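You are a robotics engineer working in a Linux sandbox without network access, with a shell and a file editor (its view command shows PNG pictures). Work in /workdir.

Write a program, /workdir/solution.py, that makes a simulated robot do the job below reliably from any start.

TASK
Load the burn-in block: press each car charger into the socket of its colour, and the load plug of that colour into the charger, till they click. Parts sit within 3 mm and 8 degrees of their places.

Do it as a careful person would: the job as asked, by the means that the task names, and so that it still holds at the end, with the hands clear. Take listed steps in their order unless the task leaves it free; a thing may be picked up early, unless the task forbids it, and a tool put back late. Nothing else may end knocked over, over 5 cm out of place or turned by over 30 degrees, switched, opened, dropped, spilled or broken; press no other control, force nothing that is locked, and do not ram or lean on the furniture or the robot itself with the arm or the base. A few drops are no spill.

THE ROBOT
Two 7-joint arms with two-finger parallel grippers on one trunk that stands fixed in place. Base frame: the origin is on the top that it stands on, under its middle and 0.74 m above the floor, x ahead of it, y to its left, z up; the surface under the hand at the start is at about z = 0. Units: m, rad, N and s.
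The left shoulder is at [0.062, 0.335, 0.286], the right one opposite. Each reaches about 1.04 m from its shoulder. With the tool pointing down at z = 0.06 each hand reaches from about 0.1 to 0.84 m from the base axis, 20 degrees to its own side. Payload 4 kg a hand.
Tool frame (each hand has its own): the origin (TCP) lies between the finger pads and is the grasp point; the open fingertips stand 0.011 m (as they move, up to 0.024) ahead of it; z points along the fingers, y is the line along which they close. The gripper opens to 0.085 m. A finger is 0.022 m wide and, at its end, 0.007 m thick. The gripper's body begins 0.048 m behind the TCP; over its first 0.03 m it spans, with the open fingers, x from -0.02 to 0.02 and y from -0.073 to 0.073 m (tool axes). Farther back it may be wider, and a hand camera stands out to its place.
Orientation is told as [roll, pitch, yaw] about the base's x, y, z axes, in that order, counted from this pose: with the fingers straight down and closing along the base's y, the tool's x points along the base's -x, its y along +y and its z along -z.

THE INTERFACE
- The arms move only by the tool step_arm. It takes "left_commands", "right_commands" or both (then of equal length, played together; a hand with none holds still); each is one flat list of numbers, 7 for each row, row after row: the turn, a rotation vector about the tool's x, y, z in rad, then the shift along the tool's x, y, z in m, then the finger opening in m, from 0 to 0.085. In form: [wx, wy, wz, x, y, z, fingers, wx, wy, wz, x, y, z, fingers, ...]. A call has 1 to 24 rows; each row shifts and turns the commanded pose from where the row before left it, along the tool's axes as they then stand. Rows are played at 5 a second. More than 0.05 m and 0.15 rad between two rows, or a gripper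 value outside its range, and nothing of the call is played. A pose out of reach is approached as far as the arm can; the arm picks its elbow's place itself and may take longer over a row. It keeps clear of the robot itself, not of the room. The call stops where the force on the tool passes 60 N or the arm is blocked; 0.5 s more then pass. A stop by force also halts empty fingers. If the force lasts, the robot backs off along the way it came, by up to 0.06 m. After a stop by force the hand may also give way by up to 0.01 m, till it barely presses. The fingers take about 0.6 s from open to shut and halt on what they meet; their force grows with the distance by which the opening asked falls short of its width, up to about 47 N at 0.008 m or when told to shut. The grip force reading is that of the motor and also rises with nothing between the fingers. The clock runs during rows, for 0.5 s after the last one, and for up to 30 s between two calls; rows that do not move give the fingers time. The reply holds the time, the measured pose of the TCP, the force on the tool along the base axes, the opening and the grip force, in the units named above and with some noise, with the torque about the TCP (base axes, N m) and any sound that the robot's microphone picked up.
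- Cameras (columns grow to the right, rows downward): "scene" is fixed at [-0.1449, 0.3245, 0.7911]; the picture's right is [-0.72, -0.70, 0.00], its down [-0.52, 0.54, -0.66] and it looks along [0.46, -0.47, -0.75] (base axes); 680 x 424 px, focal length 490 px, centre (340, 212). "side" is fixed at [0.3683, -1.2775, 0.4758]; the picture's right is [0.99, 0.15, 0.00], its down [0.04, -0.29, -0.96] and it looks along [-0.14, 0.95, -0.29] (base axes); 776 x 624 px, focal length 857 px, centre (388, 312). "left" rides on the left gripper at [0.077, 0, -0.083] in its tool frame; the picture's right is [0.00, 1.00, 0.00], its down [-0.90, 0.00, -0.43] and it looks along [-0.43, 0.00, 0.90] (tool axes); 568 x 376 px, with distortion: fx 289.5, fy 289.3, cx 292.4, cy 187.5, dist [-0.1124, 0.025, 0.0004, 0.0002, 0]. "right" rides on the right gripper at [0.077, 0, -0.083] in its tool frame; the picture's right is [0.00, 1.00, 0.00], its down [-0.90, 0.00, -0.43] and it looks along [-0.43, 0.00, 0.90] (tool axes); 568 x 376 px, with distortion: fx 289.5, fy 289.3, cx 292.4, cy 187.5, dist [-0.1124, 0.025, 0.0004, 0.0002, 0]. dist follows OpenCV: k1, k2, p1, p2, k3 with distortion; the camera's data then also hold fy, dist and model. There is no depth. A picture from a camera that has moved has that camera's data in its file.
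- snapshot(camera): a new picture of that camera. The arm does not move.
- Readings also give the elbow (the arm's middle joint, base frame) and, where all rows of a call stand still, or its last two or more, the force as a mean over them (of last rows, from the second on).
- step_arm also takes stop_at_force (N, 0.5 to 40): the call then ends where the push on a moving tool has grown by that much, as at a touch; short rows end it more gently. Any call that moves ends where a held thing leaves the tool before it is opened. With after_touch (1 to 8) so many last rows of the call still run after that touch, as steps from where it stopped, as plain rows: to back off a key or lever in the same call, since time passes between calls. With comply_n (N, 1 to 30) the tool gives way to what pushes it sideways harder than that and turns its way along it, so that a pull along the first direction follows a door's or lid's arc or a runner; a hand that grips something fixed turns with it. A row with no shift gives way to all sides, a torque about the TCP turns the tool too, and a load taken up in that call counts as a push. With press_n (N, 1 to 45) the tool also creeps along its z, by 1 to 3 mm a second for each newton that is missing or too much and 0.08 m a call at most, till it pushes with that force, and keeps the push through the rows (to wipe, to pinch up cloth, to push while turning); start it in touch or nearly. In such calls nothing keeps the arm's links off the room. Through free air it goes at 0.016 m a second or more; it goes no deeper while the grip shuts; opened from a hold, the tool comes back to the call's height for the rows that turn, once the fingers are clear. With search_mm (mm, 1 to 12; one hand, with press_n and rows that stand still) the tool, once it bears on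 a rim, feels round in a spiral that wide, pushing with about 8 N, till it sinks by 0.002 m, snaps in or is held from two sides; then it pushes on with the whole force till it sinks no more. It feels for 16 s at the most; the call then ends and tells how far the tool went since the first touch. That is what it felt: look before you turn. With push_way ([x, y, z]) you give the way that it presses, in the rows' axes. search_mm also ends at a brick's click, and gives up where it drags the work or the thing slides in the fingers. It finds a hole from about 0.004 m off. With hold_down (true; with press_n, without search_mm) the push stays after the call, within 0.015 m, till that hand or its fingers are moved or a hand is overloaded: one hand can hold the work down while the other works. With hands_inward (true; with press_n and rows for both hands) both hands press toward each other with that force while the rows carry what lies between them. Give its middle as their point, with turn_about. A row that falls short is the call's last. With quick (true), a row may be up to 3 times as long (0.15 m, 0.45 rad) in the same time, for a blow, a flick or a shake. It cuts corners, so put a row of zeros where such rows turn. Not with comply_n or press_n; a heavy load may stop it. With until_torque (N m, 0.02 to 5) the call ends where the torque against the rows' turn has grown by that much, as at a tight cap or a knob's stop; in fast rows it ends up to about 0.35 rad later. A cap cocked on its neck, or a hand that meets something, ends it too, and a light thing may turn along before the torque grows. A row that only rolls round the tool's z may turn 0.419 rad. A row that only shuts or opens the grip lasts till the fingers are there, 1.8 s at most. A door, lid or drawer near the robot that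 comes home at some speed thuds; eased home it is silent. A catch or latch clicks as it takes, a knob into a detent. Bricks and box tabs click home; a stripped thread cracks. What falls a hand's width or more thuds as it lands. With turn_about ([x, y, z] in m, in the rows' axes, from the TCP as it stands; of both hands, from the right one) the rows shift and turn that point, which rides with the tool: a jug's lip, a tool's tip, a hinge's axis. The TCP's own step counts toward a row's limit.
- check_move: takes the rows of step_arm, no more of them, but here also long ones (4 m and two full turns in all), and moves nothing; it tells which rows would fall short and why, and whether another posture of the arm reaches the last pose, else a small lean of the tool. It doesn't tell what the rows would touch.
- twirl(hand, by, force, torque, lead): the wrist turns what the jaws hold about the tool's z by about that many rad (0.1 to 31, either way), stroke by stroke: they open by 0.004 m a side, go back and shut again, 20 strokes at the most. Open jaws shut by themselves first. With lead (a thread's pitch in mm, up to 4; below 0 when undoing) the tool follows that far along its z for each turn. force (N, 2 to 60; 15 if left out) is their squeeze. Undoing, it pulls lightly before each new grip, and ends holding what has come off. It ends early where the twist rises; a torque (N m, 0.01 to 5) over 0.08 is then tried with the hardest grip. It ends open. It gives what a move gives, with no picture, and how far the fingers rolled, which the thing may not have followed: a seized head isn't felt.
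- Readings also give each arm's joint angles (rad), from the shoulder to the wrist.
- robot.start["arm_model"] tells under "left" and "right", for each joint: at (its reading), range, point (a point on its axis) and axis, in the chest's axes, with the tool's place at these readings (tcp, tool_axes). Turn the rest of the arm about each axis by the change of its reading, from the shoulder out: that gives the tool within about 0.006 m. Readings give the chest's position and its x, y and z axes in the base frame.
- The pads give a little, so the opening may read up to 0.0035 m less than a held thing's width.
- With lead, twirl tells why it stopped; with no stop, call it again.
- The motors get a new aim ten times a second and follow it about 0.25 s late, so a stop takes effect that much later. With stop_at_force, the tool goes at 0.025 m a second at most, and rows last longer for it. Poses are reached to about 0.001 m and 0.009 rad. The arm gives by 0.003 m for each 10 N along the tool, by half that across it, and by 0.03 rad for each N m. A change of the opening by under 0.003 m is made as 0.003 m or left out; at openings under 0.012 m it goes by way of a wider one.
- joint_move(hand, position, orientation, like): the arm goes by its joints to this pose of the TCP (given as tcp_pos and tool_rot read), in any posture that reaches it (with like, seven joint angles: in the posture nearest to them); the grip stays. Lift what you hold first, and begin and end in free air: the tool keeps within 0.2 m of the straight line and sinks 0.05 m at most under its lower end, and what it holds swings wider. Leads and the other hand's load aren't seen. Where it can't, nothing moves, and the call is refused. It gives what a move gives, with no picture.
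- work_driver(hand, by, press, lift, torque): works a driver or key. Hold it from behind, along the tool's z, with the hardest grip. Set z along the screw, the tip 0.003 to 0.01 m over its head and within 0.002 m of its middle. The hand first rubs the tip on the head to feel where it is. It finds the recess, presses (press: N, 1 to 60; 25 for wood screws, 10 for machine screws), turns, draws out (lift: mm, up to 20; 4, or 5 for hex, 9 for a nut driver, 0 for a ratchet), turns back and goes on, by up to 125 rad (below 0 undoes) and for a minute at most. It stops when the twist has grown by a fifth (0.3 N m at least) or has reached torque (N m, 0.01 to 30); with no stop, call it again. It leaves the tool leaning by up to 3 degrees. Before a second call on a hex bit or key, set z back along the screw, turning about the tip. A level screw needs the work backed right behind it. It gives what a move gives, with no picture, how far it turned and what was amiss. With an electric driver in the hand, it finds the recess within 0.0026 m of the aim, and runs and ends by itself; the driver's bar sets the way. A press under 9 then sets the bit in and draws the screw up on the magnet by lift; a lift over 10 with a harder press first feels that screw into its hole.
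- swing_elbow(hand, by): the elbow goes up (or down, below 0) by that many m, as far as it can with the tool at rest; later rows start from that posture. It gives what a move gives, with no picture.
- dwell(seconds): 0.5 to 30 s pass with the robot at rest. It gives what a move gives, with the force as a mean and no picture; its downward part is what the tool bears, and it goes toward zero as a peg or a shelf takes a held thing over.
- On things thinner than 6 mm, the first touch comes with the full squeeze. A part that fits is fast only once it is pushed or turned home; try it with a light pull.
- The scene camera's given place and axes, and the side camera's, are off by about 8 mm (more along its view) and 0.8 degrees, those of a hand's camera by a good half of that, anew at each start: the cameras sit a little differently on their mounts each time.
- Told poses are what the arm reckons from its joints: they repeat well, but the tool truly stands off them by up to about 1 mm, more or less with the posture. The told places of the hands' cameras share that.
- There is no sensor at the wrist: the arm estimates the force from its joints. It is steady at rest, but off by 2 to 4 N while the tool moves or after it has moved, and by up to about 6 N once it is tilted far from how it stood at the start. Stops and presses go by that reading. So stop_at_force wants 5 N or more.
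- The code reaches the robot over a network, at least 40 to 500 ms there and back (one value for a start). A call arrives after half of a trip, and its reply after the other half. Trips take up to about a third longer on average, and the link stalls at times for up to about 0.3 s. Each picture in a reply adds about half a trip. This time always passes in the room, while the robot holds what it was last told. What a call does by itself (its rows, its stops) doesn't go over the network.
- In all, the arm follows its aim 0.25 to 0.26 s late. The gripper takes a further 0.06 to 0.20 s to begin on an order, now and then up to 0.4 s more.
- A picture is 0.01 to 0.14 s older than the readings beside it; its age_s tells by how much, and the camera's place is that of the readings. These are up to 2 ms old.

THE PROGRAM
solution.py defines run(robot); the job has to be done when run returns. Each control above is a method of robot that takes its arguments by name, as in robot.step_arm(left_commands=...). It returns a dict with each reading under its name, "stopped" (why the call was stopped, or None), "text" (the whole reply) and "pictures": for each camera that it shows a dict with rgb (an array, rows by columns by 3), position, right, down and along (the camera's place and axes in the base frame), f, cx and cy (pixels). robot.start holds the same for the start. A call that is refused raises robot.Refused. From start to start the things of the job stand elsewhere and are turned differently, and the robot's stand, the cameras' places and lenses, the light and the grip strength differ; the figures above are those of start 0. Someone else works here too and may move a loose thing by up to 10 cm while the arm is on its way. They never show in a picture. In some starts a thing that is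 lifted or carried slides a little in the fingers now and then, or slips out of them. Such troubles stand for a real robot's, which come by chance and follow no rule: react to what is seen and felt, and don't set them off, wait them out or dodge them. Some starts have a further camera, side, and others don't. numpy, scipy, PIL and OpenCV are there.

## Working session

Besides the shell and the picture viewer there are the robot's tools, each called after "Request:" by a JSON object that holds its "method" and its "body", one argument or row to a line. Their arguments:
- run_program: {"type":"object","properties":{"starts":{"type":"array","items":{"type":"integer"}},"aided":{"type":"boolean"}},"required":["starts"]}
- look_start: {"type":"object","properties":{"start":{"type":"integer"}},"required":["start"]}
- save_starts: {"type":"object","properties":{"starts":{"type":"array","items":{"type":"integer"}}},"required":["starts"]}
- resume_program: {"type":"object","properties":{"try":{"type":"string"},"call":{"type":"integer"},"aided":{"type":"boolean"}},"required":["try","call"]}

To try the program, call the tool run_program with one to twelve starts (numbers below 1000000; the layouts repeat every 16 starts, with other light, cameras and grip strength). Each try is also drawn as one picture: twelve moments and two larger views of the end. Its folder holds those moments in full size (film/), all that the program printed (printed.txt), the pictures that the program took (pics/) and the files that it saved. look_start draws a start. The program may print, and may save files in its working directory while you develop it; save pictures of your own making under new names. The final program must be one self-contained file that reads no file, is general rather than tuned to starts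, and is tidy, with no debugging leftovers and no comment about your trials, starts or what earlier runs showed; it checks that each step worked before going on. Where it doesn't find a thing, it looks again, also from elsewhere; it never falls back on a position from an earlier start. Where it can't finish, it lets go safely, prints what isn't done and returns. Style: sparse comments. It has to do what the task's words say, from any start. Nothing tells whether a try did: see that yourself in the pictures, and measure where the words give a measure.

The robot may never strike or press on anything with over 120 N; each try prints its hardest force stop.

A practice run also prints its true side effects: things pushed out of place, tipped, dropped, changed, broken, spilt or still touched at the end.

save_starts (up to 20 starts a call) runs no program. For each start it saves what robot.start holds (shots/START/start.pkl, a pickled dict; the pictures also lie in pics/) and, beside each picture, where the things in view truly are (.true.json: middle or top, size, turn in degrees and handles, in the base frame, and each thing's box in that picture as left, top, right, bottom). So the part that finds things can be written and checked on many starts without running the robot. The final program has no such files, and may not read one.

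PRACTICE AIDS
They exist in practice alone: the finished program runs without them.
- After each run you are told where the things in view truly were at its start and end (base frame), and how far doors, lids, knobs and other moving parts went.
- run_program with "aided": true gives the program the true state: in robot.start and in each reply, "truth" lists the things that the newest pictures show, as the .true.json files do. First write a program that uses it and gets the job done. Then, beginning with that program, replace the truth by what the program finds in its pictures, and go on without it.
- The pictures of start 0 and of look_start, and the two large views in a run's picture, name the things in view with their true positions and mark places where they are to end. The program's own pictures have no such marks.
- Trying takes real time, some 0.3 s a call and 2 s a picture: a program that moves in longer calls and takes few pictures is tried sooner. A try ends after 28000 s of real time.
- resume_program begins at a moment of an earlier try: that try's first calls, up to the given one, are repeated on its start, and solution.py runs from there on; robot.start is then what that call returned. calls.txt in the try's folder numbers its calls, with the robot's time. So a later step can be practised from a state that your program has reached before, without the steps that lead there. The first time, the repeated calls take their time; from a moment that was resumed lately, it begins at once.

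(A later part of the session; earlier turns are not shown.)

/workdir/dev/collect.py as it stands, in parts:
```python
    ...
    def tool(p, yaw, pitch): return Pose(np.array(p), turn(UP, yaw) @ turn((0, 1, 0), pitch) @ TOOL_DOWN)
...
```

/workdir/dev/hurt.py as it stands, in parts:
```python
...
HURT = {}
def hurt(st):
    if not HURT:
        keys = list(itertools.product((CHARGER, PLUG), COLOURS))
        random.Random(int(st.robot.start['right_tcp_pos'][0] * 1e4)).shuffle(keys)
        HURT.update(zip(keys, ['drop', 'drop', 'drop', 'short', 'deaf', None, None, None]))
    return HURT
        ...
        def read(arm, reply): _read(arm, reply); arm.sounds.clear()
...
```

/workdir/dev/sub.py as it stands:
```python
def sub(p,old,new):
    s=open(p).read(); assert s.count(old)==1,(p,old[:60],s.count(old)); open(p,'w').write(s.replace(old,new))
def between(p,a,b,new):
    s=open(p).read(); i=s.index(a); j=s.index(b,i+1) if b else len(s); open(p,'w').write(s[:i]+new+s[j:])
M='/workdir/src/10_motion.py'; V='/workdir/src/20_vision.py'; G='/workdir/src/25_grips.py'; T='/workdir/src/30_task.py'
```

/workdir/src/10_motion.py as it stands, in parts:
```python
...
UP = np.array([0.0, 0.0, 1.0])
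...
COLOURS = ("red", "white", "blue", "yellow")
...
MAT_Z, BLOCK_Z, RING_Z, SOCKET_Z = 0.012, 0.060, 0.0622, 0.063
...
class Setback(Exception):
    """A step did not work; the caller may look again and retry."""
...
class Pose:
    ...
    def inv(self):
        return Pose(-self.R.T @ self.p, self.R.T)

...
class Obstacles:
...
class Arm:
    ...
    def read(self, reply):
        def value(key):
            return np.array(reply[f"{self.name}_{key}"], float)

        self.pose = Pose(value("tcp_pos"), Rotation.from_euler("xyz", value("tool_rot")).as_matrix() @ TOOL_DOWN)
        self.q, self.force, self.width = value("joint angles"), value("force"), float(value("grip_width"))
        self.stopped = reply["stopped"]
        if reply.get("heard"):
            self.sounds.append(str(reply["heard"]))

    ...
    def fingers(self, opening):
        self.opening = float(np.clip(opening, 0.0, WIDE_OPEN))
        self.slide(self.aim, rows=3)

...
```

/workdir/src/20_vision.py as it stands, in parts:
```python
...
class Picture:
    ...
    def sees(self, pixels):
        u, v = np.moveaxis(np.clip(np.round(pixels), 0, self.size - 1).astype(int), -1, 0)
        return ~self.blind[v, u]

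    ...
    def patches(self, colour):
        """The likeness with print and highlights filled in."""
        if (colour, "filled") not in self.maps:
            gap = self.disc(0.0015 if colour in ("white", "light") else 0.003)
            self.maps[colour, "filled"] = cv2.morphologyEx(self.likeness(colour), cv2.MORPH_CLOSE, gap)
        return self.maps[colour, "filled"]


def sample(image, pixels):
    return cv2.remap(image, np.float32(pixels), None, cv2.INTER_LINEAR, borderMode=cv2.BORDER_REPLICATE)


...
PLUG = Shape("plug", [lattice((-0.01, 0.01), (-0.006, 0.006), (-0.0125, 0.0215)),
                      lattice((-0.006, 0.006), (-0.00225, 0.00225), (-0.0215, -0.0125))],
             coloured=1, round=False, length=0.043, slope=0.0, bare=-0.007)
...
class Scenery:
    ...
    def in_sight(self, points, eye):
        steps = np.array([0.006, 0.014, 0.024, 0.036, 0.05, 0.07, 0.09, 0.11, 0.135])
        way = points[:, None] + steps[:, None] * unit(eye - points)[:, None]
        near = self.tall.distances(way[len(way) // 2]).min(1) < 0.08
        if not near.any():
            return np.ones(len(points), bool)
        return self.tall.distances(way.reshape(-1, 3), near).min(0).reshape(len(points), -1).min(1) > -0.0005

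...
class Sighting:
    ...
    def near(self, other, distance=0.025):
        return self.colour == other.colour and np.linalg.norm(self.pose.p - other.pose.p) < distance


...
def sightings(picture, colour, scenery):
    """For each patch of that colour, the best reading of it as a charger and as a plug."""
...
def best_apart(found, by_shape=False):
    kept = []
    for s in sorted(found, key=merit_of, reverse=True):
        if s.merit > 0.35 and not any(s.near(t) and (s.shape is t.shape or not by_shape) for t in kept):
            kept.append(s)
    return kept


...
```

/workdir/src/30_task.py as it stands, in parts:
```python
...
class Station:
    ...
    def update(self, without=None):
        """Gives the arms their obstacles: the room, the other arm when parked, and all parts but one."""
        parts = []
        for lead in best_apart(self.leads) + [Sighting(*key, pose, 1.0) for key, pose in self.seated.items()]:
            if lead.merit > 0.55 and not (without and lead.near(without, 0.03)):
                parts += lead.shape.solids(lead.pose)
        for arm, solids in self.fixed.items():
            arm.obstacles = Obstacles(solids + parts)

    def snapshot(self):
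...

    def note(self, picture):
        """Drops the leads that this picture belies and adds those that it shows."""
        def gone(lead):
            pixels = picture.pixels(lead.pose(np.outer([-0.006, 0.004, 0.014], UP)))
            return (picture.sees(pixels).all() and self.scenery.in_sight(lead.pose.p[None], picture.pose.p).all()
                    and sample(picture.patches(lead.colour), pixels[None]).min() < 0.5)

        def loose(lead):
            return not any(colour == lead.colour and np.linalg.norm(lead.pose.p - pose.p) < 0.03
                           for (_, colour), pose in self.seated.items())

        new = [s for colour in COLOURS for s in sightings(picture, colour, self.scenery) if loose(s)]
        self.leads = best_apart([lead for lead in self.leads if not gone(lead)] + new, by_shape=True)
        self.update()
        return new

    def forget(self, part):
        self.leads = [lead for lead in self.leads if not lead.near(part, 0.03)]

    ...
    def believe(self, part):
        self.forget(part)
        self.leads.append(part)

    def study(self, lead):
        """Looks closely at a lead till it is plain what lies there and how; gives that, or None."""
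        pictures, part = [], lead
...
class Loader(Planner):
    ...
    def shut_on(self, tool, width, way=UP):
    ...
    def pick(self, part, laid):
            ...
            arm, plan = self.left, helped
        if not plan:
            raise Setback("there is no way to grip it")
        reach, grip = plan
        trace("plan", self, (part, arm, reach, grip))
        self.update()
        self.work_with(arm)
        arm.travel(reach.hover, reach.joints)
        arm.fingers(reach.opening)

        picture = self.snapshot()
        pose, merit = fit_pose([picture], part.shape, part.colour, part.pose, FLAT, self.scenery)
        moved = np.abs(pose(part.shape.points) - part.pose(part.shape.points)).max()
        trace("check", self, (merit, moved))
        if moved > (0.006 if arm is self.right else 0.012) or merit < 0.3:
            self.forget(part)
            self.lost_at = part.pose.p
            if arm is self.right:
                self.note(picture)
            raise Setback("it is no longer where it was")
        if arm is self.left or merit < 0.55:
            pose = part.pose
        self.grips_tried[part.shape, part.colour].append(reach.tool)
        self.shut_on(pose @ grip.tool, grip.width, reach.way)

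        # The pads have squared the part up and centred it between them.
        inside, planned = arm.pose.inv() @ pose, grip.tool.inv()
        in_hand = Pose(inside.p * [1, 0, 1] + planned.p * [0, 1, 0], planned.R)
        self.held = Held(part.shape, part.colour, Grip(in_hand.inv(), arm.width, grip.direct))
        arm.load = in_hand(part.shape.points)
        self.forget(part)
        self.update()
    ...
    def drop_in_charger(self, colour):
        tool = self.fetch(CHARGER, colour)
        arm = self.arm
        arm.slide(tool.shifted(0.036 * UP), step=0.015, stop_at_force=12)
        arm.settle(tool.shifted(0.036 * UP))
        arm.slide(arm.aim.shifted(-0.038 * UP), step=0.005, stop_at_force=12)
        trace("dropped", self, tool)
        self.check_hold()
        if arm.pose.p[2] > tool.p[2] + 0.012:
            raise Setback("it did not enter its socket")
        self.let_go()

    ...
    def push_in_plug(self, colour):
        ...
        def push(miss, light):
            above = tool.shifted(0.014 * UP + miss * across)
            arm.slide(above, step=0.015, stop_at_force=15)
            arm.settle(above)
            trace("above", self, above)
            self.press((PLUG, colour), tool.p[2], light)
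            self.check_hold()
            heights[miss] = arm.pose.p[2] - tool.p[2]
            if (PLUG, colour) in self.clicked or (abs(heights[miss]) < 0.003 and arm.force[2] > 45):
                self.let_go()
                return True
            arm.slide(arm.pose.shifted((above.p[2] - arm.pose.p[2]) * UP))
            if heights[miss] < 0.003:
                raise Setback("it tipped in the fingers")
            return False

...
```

```bash
cd /workdir && cat > /tmp/ed.py <<'EOF'
exec(open('/workdir/dev/sub.py').read())
sub(M,'''        self.stopped = reply["stopped"]
''','''        self.stopped = reply["stopped"] or next((key for key in reply if "out of reach" in key), None)
''')
between(T,'        parts = []\n        for lead in best_apart','        for arm, solids in self.fixed','''        # At a glance, the sockets and their lettering can pass for parts.
        parts = [lead for lead in best_apart(self.leads) if lead.merit > 0.55 and (lead.sure or lead.pose.p[2] < BLOCK_Z)]
        parts += [Sighting(*key, pose, 1.0) for key, pose in self.seated.items()]
        solids = [solid for part in parts if not (without and part.near(without, 0.03))
                  for solid in part.shape.solids(part.pose)]
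''')
sub(T,'''        for arm, solids in self.fixed.items():
            arm.obstacles = Obstacles(solids + parts)
''','''        for arm, fixed in self.fixed.items():
            arm.obstacles = Obstacles(fixed + solids)
''')
between(T,'    def note(self, picture):','        self.update()\n        return new','''    def belies(self, picture, lead):
        pixels = picture.pixels(lead.pose(np.outer([-0.006, 0.004, 0.014], UP)))
        return (picture.sees(pixels).all() and self.scenery.in_sight(lead.pose.p[None], picture.pose.p).all()
                and sample(picture.patches(lead.colour), pixels[None]).min() < 0.5)

    def note(self, picture):
        """Drops the leads that this picture belies and adds those that it shows."""
        def loose(lead):
            return all((np.abs(pose.inv()(lead.pose.p)) > [0.015, 0.015, shape.length / 2]).any()
                       for (shape, _), pose in self.seated.items())

        new = [s for colour in COLOURS for s in sightings(picture, colour, self.scenery) if loose(s)]
        self.leads = best_apart([lead for lead in self.leads if not self.belies(picture, lead)] + new, by_shape=True)
''')
sub(T,'''        self.forget(part)
        self.leads.append(part)

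    def study''','''        self.forget(part)
        self.leads = [part] + [lead for lead in self.leads
                               if lead.merit > part.merit or np.linalg.norm(lead.pose.p - part.pose.p) > 0.012]

    def study''')
sub(T,'''        arm.fingers(reach.opening)

''','''        arm.fingers(reach.opening)
        self.grips_tried[part.shape, part.colour].append(reach.tool)

''')
sub(T,'''        self.grips_tried[part.shape, part.colour].append(reach.tool)
        self.shut_on(''','''        self.shut_on(''')
sub(T,'''        if moved > (0.006 if arm is self.right else 0.012) or merit < 0.3:''','''        if moved > (0.006 if arm is self.right else 0.012) if merit > 0.55 else self.belies(picture, part):''')
sub(T,'''            if (PLUG, colour) in self.clicked or (abs(heights[miss]) < 0.003 and arm.force[2] > 45):
''','''            if (PLUG, colour) in self.clicked or heights[miss] < 0.003:
''')
sub(T,'''            if heights[miss] < 0.003:
                raise Setback("it tipped in the fingers")
''','')
sub(T,"if arm.pose.p[2] > tool.p[2] + 0.012:","if arm.pose.p[2] > tool.p[2] + 0.008:")
H='/workdir/dev/hurt.py'
sub(H,"HURT.update(zip(keys, ['drop', 'drop', 'drop', 'short', 'deaf', None, None, None]))","HURT.update(zip(keys, ['drop', 'drop', 'drop', 'drop', None, None, None, None]))\n        HURT[[k for k in keys[::-1] if k[0] is PLUG][0]] = 'deaf'")
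EOF
python /tmp/ed.py && sed -n '/def pick/,/def check_hold/p' src/30_task.py
```

```text
    def pick(self, part, laid):
        self.update(without=part)
        arm = self.right
        plan = (laid and self.plan_pick(arm, part, direct_only=True)) or self.plan_pick(arm, part)
        helped = self.plan_pick(self.left, part, ceiling=plan[0].cost - 2.0 if plan else np.inf)
        if helped:
            arm, plan = self.left, helped
        if not plan:
            raise Setback("there is no way to grip it")
        reach, grip = plan
        trace("plan", self, (part, arm, reach, grip))
        self.update()
        self.work_with(arm)
        arm.travel(reach.hover, reach.joints)
        arm.fingers(reach.opening)
        self.grips_tried[part.shape, part.colour].append(reach.tool)

        picture = self.snapshot()
        pose, merit = fit_pose([picture], part.shape, part.colour, part.pose, FLAT, self.scenery)
        moved = np.abs(pose(part.shape.points) - part.pose(part.shape.points)).max()
        trace("check", self, (merit, moved))
        if moved > (0.006 if arm is self.right else 0.012) if merit > 0.55 else self.belies(picture, part):
            self.forget(part)
            self.lost_at = part.pose.p
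            if arm is self.right:
                self.note(picture)
            raise Setback("it is no longer where it was")
        if arm is self.left or merit < 0.55:
            pose = part.pose
        self.shut_on(pose @ grip.tool, grip.width, reach.way)

        # The pads have squared the part up and centred it between them.
        inside, planned = arm.pose.inv() @ pose, grip.tool.inv()
        in_hand = Pose(inside.p * [1, 0, 1] + planned.p * [0, 1, 0], planned.R)
        self.held = Held(part.shape, part.colour, Grip(in_hand.inv(), arm.width, grip.direct))
        arm.load = in_hand(part.shape.points)
        self.forget(part)
        self.update()
        trace("gripped", self, None)
        self.withdraw(reach.way)
        self.check_hold()

    def check_hold(self):
```

```bash
cd /workdir && wc -l src/*.py && cat build.sh && cat dev/hurt.py dev/trace.py
```

```text
  442 src/10_motion.py
  481 src/20_vision.py
  146 src/25_grips.py
  634 src/30_task.py
 1703 total
#!/bin/bash
cd /workdir; cat src/*.py "$@" > solution.py; python3 -m py_compile solution.py


# ---- dev only: makes trouble of my own, to try the recovery
import random
_fetch, _press, _read = Loader.fetch, Loader.press, Arm.read
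HURT = {}
def hurt(st):
    if not HURT:
        keys = list(itertools.product((CHARGER, PLUG), COLOURS))
        random.Random(int(st.robot.start['right_tcp_pos'][0] * 1e4)).shuffle(keys)
        HURT.update(zip(keys, ['drop', 'drop', 'drop', 'drop', None, None, None, None]))
        HURT[[k for k in keys[::-1] if k[0] is PLUG][0]] = 'deaf'
    return HURT
def fetch(self, shape, colour):
    tool = _fetch(self, shape, colour)
    if hurt(self)[shape, colour] == 'drop':
        HURT[shape, colour] = None; print('HURT drop', colour, shape.name)
        self.arm.slide(self.arm.aim.shifted(np.array([random.Random(self.robot.n).uniform(-0.02, 0.06), random.Random(self.robot.n + 1).uniform(-0.03, 0.03), -0.01])))
        self.arm.fingers(0.06); self.arm.fingers(0.0); self.check_hold()
    return tool
def press(self, key, home_z, light=False):
    h = hurt(self)[key]
    if h == 'short':
        HURT[key] = None; print('HURT short', key[1], key[0].name)
        self.arm.slide(self.arm.aim.shifted((home_z + (0.012 if key[0] is CHARGER else 0.002) - self.arm.aim.p[2]) * UP), step=0.004)
        self.let_go(); raise Setback('test')
    if h == 'deaf':
        print('HURT deaf', key[1], key[0].name)
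        def read(arm, reply): _read(arm, reply); arm.sounds.clear()
        Arm.read = read
    _press(self, key, home_z, light)
    Arm.read = _read
Loader.fetch, Loader.press = fetch, press


# ---- dev only
import pickle, time, traceback
LOG = []
class Proxy:
    def __init__(s, robot):
        s._r = robot; s.start = robot.start; s.Refused = robot.Refused; s.n = 0; s.truth = robot.start.get('truth'); s.time = 0
    def __getattr__(s, name):
        def call(**kw):
            try: r = getattr(s._r, name)(**kw)
            except s.Refused as e:
                LOG.append(dict(n=s.n, call=name, args=kw, refused=str(e))); say(f'[{s.n}] refused {name}', str(e)[:40]); raise
            s.n += 1; s.time = r.get('time', s.time)
            if r.get('truth') is not None: s.truth = r['truth']
            LOG.append(dict(n=s.n, call=name, args=kw, reply={k: v for k, v in r.items() if k != 'arm_model'}))
            if r.get('stopped') and not kw.get('stop_at_force'): print(f'[{s.n}] STOP', name, r['stopped'][:150])
            if r.get('heard') and 'snap' not in str(r['heard']): print(f'[{s.n}] heard', r['heard'])
            return r
        return call
def true_part(st, p, name=None):
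    T = [t for t in (st.robot.truth or []) if t['name'] in ('car charger', 'load plug') and (name is None or name in t['name'])]
    t = min(T, key=lambda t: np.linalg.norm(np.array(t['centre']) - p), default=None)
    return t if t and np.linalg.norm(np.array(t['centre']) - p) < 0.04 else None
def mm(v): return '(' + ','.join(f'{1000*x:.1f}' for x in np.ravel(v)) + ')'
VERBOSE = 1
SHOTS = ('gripped', 'hover', 'turned')
def say(*a): LINES.append(' '.join(map(str, a)))
LINES = []
def trace(tag, st, data):
    r, arm = st.robot, st.arm
    shot = None
    if tag in SHOTS:
        shot = r._r.snapshot(camera=arm.name); r.n += 1
        if shot.get('truth') is not None: r.truth = shot['truth']
    LOG.append(dict(n=r.n, tag=tag, shot=shot, pose=(arm.pose.p, arm.pose.R), aim=(arm.aim.p, arm.aim.R), force=arm.force, width=arm.width,
                    mount=(arm.mount.p, arm.mount.R), block=st.block and (st.block.p, st.block.R),
                    held=st.held and (st.held.shape.name, st.held.colour, st.held.grip.tool.p, st.held.grip.tool.R, st.held.grip.width), arm=arm.name))
    head = f'[{r.n} t{r.time:.0f}] {tag}'
    if tag == 'prepared': say(head, mm(st.block.p), len(st.leads))
    elif tag in ('hover', 'above') and st.held:
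        pose = arm.pose @ st.held.grip.tool.inv(); t = true_part(st, pose.p, st.held.shape.name)
        say(head, st.held.colour, st.held.shape.name, f'w{arm.width*1000:.1f}', t and ('err ' + mm(np.array(t['centre']) - pose.p) + f" tilt {t['tilt']} yaw {t['yaw']}"))
    elif tag == 'dropped': say(head, mm(arm.pose.p - data.p))
    elif tag == 'press': CURVE.append(f'{(arm.pose.p[2]-data)*1000:.1f}:{arm.force[2]:.0f}')
    elif tag == 'pressed': say(head, data, ' '.join(CURVE), 'side', np.round(arm.force[:2])); CURVE.clear()
    elif tag == 'slot':
        slot, score, top = data
        say(head, f'{score:.2f}', mm(slot.p - top), f'{np.degrees(wrap(angle_about(UP, st.block.R[:, 1], slot.R[:, 0]), np.pi)):.1f}deg')
    elif tag == 'study':
        part, n = data; t = true_part(st, part.pose.p)
        say(head, part.colour, part.shape.name, f'n{n} m{part.merit:.2f}', 'flat' if part.flat else f'free{np.degrees(np.arcsin(part.pose.R[2,2])):.0f}', 'sure' if part.sure else '?', mm(part.pose.p), t and ('true ' + t['name'] + mm(np.array(t['centre']) - part.pose.p) + f" tilt {t['tilt']}"))
    elif tag == 'plan':
        part, a, rc, g = data
        say(head, a.name, f"{'D' if g.direct else 's'} {rc.cost:.1f} w{g.width*1000:.0f}+{(rc.opening-g.width)*1000:.0f} lean{np.degrees(np.arccos(-rc.tool.R[2,2])):.0f}{'^' if rc.tool.R[2,0]>0 else 'v'}{'' if rc.way[2]>.999 else ' slant'}", 'tool-in-part', mm(g.tool.p))
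    elif tag == 'check': say(head, f'm{data[0]:.2f} moved {data[1]*1000:.1f}')
    elif tag == 'plug': say(head, f'm{data[1]:.2f}', mm(data[0].p - data[2].p), f'slot {data[3]:.2f}')
    elif tag == 'pivot': say(head, f'{data[0]:.2f} {data[1]:.2f} {np.degrees(data[2]):.0f}')
    elif tag == 'turned': say(head, f'{data[0]:.2f} {np.degrees(data[1]):.1f}deg')
    elif tag not in ('turned', 'gripped'): say(head, data if data is not None else '')
CURVE = []
_run = run
def run(robot):
    p = Proxy(robot)
    global print
    _print = print
    def print(*a): _print(f'[{p.n}]', *a); say('**', *a)
    try: _run(p)
    except Exception: print(traceback.format_exc()[-900:])
    print(f'end t={p.time:.0f}')
    open('trace.txt', 'w').write('\n'.join(LINES) + '\n')
    pickle.dump(dict(start={k: v for k, v in robot.start.items() if k != 'pictures'}, log=LOG), open('log.pkl', 'wb'))
```

```bash
cd /workdir && cat src/10_motion.py
```

```text
"""Loads the burn-in block: each charger into its socket, then each load plug into its charger."""
import collections
import contextlib
import functools
import itertools
from dataclasses import dataclass, field

import cv2
import numpy as np
from scipy.optimize import least_squares
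from scipy.spatial.transform import Rotation

UP = np.array([0.0, 0.0, 1.0])
TOOL_DOWN = np.diag([-1.0, 1.0, -1.0])
CAMERA_AT = np.array([0.077, 0.0, -0.083])
CAMERA_AXES = np.array([[0.0, -0.9028, -0.43], [1.0, 0.0, 0.0], [0.0, -0.43, 0.9028]])
WIDE_OPEN = 0.085
COLOURS = ("red", "white", "blue", "yellow")

# The fixture, in the block's frame: origin on the bench under its middle, y along the sockets.
MAT_Z, BLOCK_Z, RING_Z, SOCKET_Z = 0.012, 0.060, 0.0622, 0.063
SOCKET_RADIUS, SOCKET_PITCH = 0.019, 0.060
RINGS = [(x, y) for x in (-0.015, 0.065) for y in (0.19, 0.26)]
HOLDERS = [(x, -y) for x, y in RINGS]


class Setback(Exception):
    """A step did not work; the caller may look again and retry."""


# ---------------------------------------------------------------- geometry

def unit(v):
    v = np.asarray(v, float)
    return v / np.linalg.norm(v, axis=-1, keepdims=True)


def turn(axis, angle):
    return Rotation.from_rotvec(np.asarray(axis, float) * angle).as_matrix()


def frame(z, y=None):
    """Axes with the given z, and y as near to the given one as can be."""
    z = unit(z)
    y = np.eye(3)[np.argmin(np.abs(z))] if y is None else np.asarray(y, float)
    y = unit(y - z * (z @ y))
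    return np.column_stack([np.cross(y, z), y, z])


def angle_about(axis, a, b):
    return np.arctan2(axis @ np.cross(a, b), a @ b - (a @ axis) * (b @ axis))


def wrap(angle, period=2 * np.pi):
    return (angle + period / 2) % period - period / 2


@dataclass
class Pose:
    p: np.ndarray
    R: np.ndarray = field(default_factory=lambda: np.eye(3))

    def __matmul__(self, other):
        return Pose(self.p + self.R @ other.p, self.R @ other.R)

    def __call__(self, points):
        return np.asarray(points) @ self.R.T + self.p

    def inv(self):
        return Pose(-self.R.T @ self.p, self.R.T)

    def shifted(self, by):
        return Pose(self.p + by, self.R)

    def nudged(self, six):
        return self @ Pose(np.asarray(six[:3], float), turn(six[3:6], 1.0))


def spun(angle):
    return Pose(np.zeros(3), turn(UP, angle))


@dataclass
class Solid:
    """A box whose edges along z are rounded; with full rounding, a cylinder."""
    pose: Pose
    half: tuple
    rounding: float = 0.0


def box(pose, low, high, rounding=0.0):
    low, high = np.array(low, float), np.array(high, float)
    return Solid(pose @ Pose((low + high) / 2), (high - low) / 2, rounding)


def rod(a, b, radius):
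    a, b = np.array(a, float), np.array(b, float)
    return Solid(Pose((a + b) / 2, frame(b - a)), (radius, radius, np.linalg.norm(b - a) / 2), radius)


class Obstacles:
    def __init__(self, solids):
        self.R = np.array([s.pose.R for s in solids])
        self.origin = np.array([s.pose.p @ s.pose.R for s in solids])
        self.rounding = np.array([s.rounding for s in solids])
        self.core = np.array([s.half for s in solids]) - np.outer(self.rounding, [1, 1, 0])

    def distances(self, points, which=slice(None)):
        d = np.abs(points @ self.R[which] - self.origin[which, None]) - self.core[which, None]
        x, y, z = d[..., 0], d[..., 1], d[..., 2]
        side = np.hypot(np.maximum(x, 0), np.maximum(y, 0)) + np.minimum(np.maximum(x, y), 0)
        side -= self.rounding[which, None]
        return np.hypot(np.maximum(side, 0), np.maximum(z, 0)) + np.minimum(np.maximum(side, z), 0)

    def gap(self, points, radii=0.0, most=0.05):
        """The least distance from a set of spheres (or from each of several sets) to any solid."""
        flat = points.reshape(-1, 3)
        middle = flat.mean(0)
        reach = np.linalg.norm(flat - middle, axis=1).max() + np.max(radii)
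        near = self.distances(middle[None])[:, 0] < reach + most
        return (self.distances(flat, near).reshape(-1, *points.shape[:-1]) - radii).min((0, -1), initial=most)


def fixture_solids(block):
    solids = [box(block, (-0.35, -0.39, -0.05), (0.49, 1.35, 0.0)),
              box(block, (-0.085, -0.31, -0.01), (0.235, 0.31, MAT_Z)),
              box(block, (-0.0475, -0.14, 0.0), (0.0475, 0.14, 0.016), 0.006),
              box(block, (-0.0375, -0.125, 0.0), (0.0375, 0.125, BLOCK_Z)),
              box(block, (-0.019, -0.109, 0.0), (0.019, 0.109, SOCKET_Z), 0.019),
              box(block, (0.03, -0.115, 0.025), (0.046, -0.095, 0.047))]
    solids += [rod(block((x, y, 0.0)), block((x, y, 0.038)), 0.019) for x, y in RINGS]
    solids += [box(block, (x - 0.012, y - 0.016, 0.0), (x + 0.012, y + 0.016, 0.026), 0.004) for x, y in HOLDERS]
    return solids


def room_solids(block):
    """The wall, its shelf, the leaflets and the rack of boxes round the fixture."""
    slope = block @ Pose(np.array([0.245, 0.0, 0.0]), turn((0, 1, 0), 0.56))
    return [box(block, (0.48, -1.5, -0.8), (0.8, 1.5, 1.5)),
            box(block, (0.11, -0.29, 0.725), (0.6, 0.6, 1.0)),
            box(block, (0.36, -0.24, 0.55), (0.6, 0.5, 0.8)),
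            box(slope, (0.0, -0.25, -0.01), (0.2, 0.25, 0.325)),
            box(slope, (0.0, 0.4, -0.01), (0.2, 1.1, 0.325)),
            box(block, (-0.07, 0.371, 0.0), (0.17, 0.56, 0.035)),
            box(block, (-0.053, 0.38, 0.0), (0.153, 0.55, 0.133))]


def unseen_solids():
    """Where the arms don't go before the bench has been seen."""
    base = Pose(np.zeros(3))
    return [box(base, (-1, -1.5, -1), (1, 1.5, 0.15)), box(base, (0.34, -1.5, 0.725), (1, 1.5, 1)),
            box(base, (0.6, -1.5, 0), (1, 1.5, 1))]


def stand_solids():
    """The camera mast between the arms."""
    return [rod((0, 0, 0), (0, 0, 0.1), 0.052),
            box(Pose(np.zeros(3)), (-0.11, -0.032, 0.09), (0.08, 0.032, 0.128)),
            rod((-0.005, 0, 0.12), (-0.17, 0, 0.77), 0.03),
            rod((-0.14, -0.08, 0.86), (-0.14, 0.08, 0.86), 0.09)]


# ---------------------------------------------------------------- the hand's shape

def lattice(xs, ys, zs):
    return np.array(list(itertools.product(xs, ys, zs)), float)


def fingertip(opening):
    """How far the fingertips stand ahead of the TCP."""
    return np.sqrt(0.0572 ** 2 - (opening / 2 - 0.005) ** 2) - 0.033


@functools.lru_cache(64)
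def finger_points(opening):
    tip, half = fingertip(opening), opening / 2
    points = []
    for back, thick, wide in ((0, 7, 11), (4, 7.5, 11), (9, 8, 11), (15, 10, 11), (22, 12, 11), (29, 15, 12),
                              (34, 20, 20), (38, 27, 20), (46, 33, 20)):
        ys = half + np.linspace(0, thick, 2 + int(thick > 14)) / 1000
        points.append(lattice(np.linspace(-wide, wide, 5) / 1000, ys, [tip - back / 1000]))
    knuckle = lattice(np.linspace(-0.02, 0.02, 5), [0.065 + 0.1 * opening], [-0.062])
    points += [knuckle + (points[-1][2::3] - knuckle) * share for share in (-0.3, 0.0, 0.33, 0.66)]
    points = np.vstack(points)
    return np.vstack([points, points * [1, -1, 1]])


def body_spheres():
    """The gripper's body with its side box and cameras, and the wrist, as x, y, z, radius."""
    groups = [(lattice([0], [-0.022, 0, 0.022], [-0.066, -0.085]), 0.022),
              (lattice([-0.044], [-0.01, 0.01], [-0.091, -0.109]), 0.014),
              (lattice([0.081], [0], [-0.096]), 0.023),
              (lattice([0.052], [0], [-0.113]), 0.012),
              (lattice([0.066], [-0.033, -0.011, 0.011, 0.033], [-0.149]), 0.02),
              (lattice([0], [0], np.arange(-0.125, -0.3, -0.028)), 0.046)]
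    return np.vstack([np.column_stack([c, np.full(len(c), r)]) for c, r in groups])


BODY = body_spheres()


# ---------------------------------------------------------------- kinematics

class Chain:
    UPPER_ARM, FOREARM, HAND = 0.421, 0.3143, 0.3095

    def __init__(self, start, name):
        model = start["arm_model"][name]
        chest = Pose(np.array(start["chest position"]), np.array(start["chest axes"]).T)
        self.zero = np.array(model["at"])
        self.low, self.high = np.array(model["range"]).T
        self.points = chest(model["point"])
        self.axes = unit(np.array(model["axis"]) @ chest.R.T)
        self.tool = chest @ Pose(np.array(model["tcp"]), frame(model["tool_axes"][2], model["tool_axes"][1]))
        self.cross = np.array([np.cross(np.eye(3), a) for a in self.axes])
        self.cross2 = self.cross @ self.cross
        self.shoulder = np.append(self.points[0, :2], self.points[1, 2])

    def forward(self, q):
        """The tool's pose, and a point on each joint's axis and that axis."""
        d = (q - self.zero)[:, None, None]
        turns = np.eye(3) + np.sin(d) * self.cross + (1 - np.cos(d)) * self.cross2
        R, p = np.eye(3), np.zeros(3)
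        points, axes = np.empty((7, 3)), np.empty((7, 3))
        for i in range(7):
            points[i], axes[i] = R @ self.points[i] + p, R @ self.axes[i]
            R = R @ turns[i]
            p = points[i] - R @ self.points[i]
        return Pose(p, R) @ self.tool, points, axes

    def slack(self, q):
        return np.minimum(q - self.low, self.high - q)

    def inverse(self, pose, swivel):
        """The elbow-up posture with the third joint at `swivel`, or None."""
        wrist = pose.p - self.HAND * pose.R[:, 2]
        d = wrist - self.shoulder
        a, b = self.UPPER_ARM, self.FOREARM
        cosine = (d @ d - a * a - b * b) / (2 * a * b)
        if not np.cos(self.high[3]) < cosine < 0.97:
            return None
        bend = np.arccos(cosine)
        lean = np.arctan2(np.hypot(d[0], d[1]), d[2]) - np.arctan2(b * np.sin(bend), a + b * cosine)
        q = np.array([np.arctan2(d[1], d[0]) * np.sign(self.axes[0, 2]), lean, swivel, bend, 0.0, 1.0, 0.0])
        moving = [0, 1, 3]
        for _ in range(12):
            _, points, axes = self.forward(q)
            miss = wrist - points[5]
            if miss @ miss < 1e-8:
                break
            step = np.linalg.lstsq(np.cross(axes[moving], points[5] - points[moving]).T, miss, rcond=None)[0]
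            q[moving] += step * min(1.0, 0.5 / np.abs(step).max())
        else:
            return None
        q[4] += angle_about(axes[4], axes[5], np.cross(points[5] - points[4], pose.R[:, 2]))
        for joint, column in ((5, 2), (6, 0)):
            tool, _, axes = self.forward(q)
            q[joint] += angle_about(axes[joint], tool.R[:, column], pose.R[:, column])
        q = wrap(q)
        return q if self.slack(q).min() > 0 else None


# ---------------------------------------------------------------- an arm

class Arm:
    SLACK = np.array([0.3, 0.2, 0.3, 0.03, 0.3, 0.08, 0.22])

    def __init__(self, robot, name):
        self.robot, self.name = robot, name
        self.chain = Chain(robot.start, name)
        self.opening = WIDE_OPEN
        self.load = np.empty((0, 3))
        self.mount = Pose(np.zeros(3))
        self.obstacles = self.parked = None
        self.sounds = []
        self.read(robot.start)
        self.aim = self.pose

    def read(self, reply):
        def value(key):
            return np.array(reply[f"{self.name}_{key}"], float)

        self.pose = Pose(value("tcp_pos"), Rotation.from_euler("xyz", value("tool_rot")).as_matrix() @ TOOL_DOWN)
        self.q, self.force, self.width = value("joint angles"), value("force"), float(value("grip_width"))
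        self.stopped = reply["stopped"] or next((key for key in reply if "out of reach" in key), None)
        if reply.get("heard"):
            self.sounds.append(str(reply["heard"]))

    def solids(self, q):
        tool, points, _ = self.chain.forward(q)
        hand = box(tool, (-0.055, -0.075, -0.17), (0.1, 0.075, 0.025))
        return [rod(points[1], points[3], 0.06), rod(points[3], points[5], 0.055), rod(points[5], tool.p, 0.05), hand]

    def pedestal(self):
        return rod(self.chain.shoulder * [1, 1, 0], self.chain.shoulder + 0.05 * UP, 0.05)

    # -- planning

    def hand_gap(self, pose, opening=None, loaded=True):
        fingers = finger_points(max(self.opening, self.width) if opening is None else opening)
        points = np.vstack([fingers, self.load]) if loaded else fingers
        return min(self.obstacles.gap(pose(points)), self.body_gap(pose))

    def body_gap(self, pose):
        return self.obstacles.gap(pose(BODY[:, :3]), BODY[:, 3])

    def link_gap(self, q):
        tool, points, _ = self.chain.forward(q)
        upper = np.linspace(points[1], points[3], 9)
        links = np.vstack([upper[3:], np.linspace(points[3], points[5], 7)])
        folded = np.linalg.norm(tool(BODY[:, :3])[:, None] - upper, axis=2).min(1) - BODY[:, 3] - 0.05
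        return min(self.obstacles.gap(links, 0.055), folded.min())

    def gap(self, q):
        return min(self.link_gap(q), self.hand_gap(self.chain.forward(q)[0]))

    def posture(self, *poses, near=None):
        """The best posture for the first pose that also serves the others, as (cost, joints), or None."""
        near = self.q if near is None else near
        found = []
        for swivel in (0.0, 0.45, -0.45, 0.9, -0.9):
            qs = list(itertools.takewhile(self.suits, (self.chain.inverse(p, swivel) for p in poses)))
            if len(qs) == len(poses) and np.ptp(qs, axis=0).max() < 1.7:
                found.append((np.abs(qs[0] - near).max() + 2 * abs(swivel), qs[0]))
            if found and found[-1][0] < 2 * abs(swivel) + 1.0:
                break
        return min(found, key=lambda item: item[0], default=None)

    def suits(self, q):
        return (q is not None and (self.chain.slack(q) > self.SLACK).all() and q[5] > 0.25
                and abs(q[0]) < 1.8 and self.link_gap(q) > 0.015)

    def clear_way(self, a, b, margin):
        count = int(np.abs(b - a) @ [25, 25, 15, 20, 10, 12, 5]) + 3
        shares = np.random.default_rng(0).permutation(np.linspace(0, 1, count))
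        return all(self.gap(a + (b - a) * s) > margin for s in shares)

    def raised(self, q, height):
        pose = self.chain.forward(q)[0]
        for outward in (0.0, 0.05, 0.1):
            shift = height * UP + outward * unit((pose.p - self.chain.shoulder) * [1, 1, 0])
            above = self.chain.inverse(pose.shifted(shift), q[2])
            if above is not None and np.abs(above - q).max() < 1.2:
                return above
        return q

    def route(self, start, goal, margin):
        """Postures that lead clear of everything from start to goal: by way of a lift, else by a random search."""
        def clear(a, b):
            return self.gap(b) > margin and self.clear_way(a, b, margin)

        def grow(tree, q):
            for path in sorted(tree, key=lambda path: np.abs(path[-1] - q).max())[:3]:
                if clear(path[-1], q):
                    tree.append(path + [q])
                    return tree[-1]
            return None

        if clear(start, goal):
            return [start, goal]
        trees = [[start]], [[goal]]
        for height in (0.05, 0.1, 0.17):
            for tree in trees:
                grow(tree, self.raised(tree[0][0], height))
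            for out, back in sorted(itertools.product(*trees), key=lambda pair: len(pair[0] + pair[1]))[1:]:
                if clear(out[-1], back[-1]):
                    return out + back[::-1]
        rng = np.random.default_rng(1)
        for spread in np.linspace(0.15, 0.6, 400):
            a, b = (tree[rng.integers(len(tree))][-1] for tree in trees)
            q = np.clip(a + (b - a) * rng.uniform(0, 1, 7) + rng.normal(0, spread, 7),
                        self.chain.low + 0.1, self.chain.high - 0.1)
            if self.chain.forward(q)[0].p[2] < 0.33 and q[5] > 0.2 and self.gap(q) > margin:
                out, back = (grow(tree, q) for tree in trees)
                if out and back:
                    return out + back[-2::-1]
        return None

    # -- moving

    def swing(self, a, b, pose=None, splits=4):
        """Moves the joints from a to b, in pieces that keep the tool near a straight line."""
        line = np.array([self.chain.forward(q)[0].p for q in np.linspace(a, b, 9)])
        bulge = np.linalg.norm(line - np.linspace(line[0], line[-1], 9), axis=1).max()
        if bulge < 0.1 and line[:, 2].min() > min(line[0, 2], line[-1, 2]) - 0.02:
            target = pose or self.chain.forward(b)[0]
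            angles = Rotation.from_matrix(target.R @ TOOL_DOWN).as_euler("xyz")
            with contextlib.suppress(self.robot.Refused):
                self.read(self.robot.joint_move(hand=self.name, position=target.p.tolist(),
                                                orientation=angles.tolist(), like=b.tolist()))
                self.aim = self.pose if self.stopped else target
                if self.stopped:
                    raise Setback(self.stopped)
                return
        if not splits:
            raise Setback("a move was refused")
        self.swing(a, (a + b) / 2, None, splits - 1)
        self.swing((a + b) / 2, b, pose, splits - 1)

    def travel(self, pose, goal):
        """Goes through free air to `pose` in the posture `goal`."""
        room = 0.8 * min(self.gap(self.q), self.gap(goal))
        route = self.route(self.q, goal, min(0.02, room - 0.002)) or self.route(self.q, goal, min(0.006, room - 0.004))
        if not route:
            raise Setback("there is no clear way for the arm")
        for a, b in zip(route, route[1:]):
            self.swing(a, b, pose if b is goal else None)

    def go(self, pose, *later):
        choice = self.posture(pose, *later)
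        if choice is None:
            raise Setback("out of reach")
        self.travel(pose, choice[1])

    def slide(self, pose, step=0.02, rows=1, **options):
        """Moves the tool in a straight line; tells whether it got there without a stop."""
        spin = Rotation.from_matrix(self.aim.R.T @ pose.R).as_rotvec()
        shift = pose.p - self.aim.p
        rows = int(np.clip(np.ceil(max(np.linalg.norm(shift) / step, np.linalg.norm(spin) / 0.1)), rows, 24))
        commands = []
        for i in range(rows):
            R = self.aim.R @ turn(spin, i / rows)
            commands += [*spin / rows, *R.T @ shift / rows, self.opening]
        self.read(self.robot.step_arm(**{f"{self.name}_commands": [float(c) for c in commands]}, **options))
        self.aim = self.pose if self.stopped else pose
        return not self.stopped

    def settle(self, pose):
        """Takes out what the joints' friction has left of the way to `pose`."""
        for _ in range(2):
            short = pose.p - self.pose.p
            if np.linalg.norm(short) > 0.005:
                raise Setback("the hand fell short")
            if np.linalg.norm(short) > 0.0007:
                self.slide(self.aim.shifted(0.8 * short), rows=2)

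    def fingers(self, opening):
        self.opening = float(np.clip(opening, 0.0, WIDE_OPEN))
        self.slide(self.aim, rows=3)

    def camera_pose(self, tool):
        return tool @ Pose(CAMERA_AT, CAMERA_AXES) @ self.mount
```

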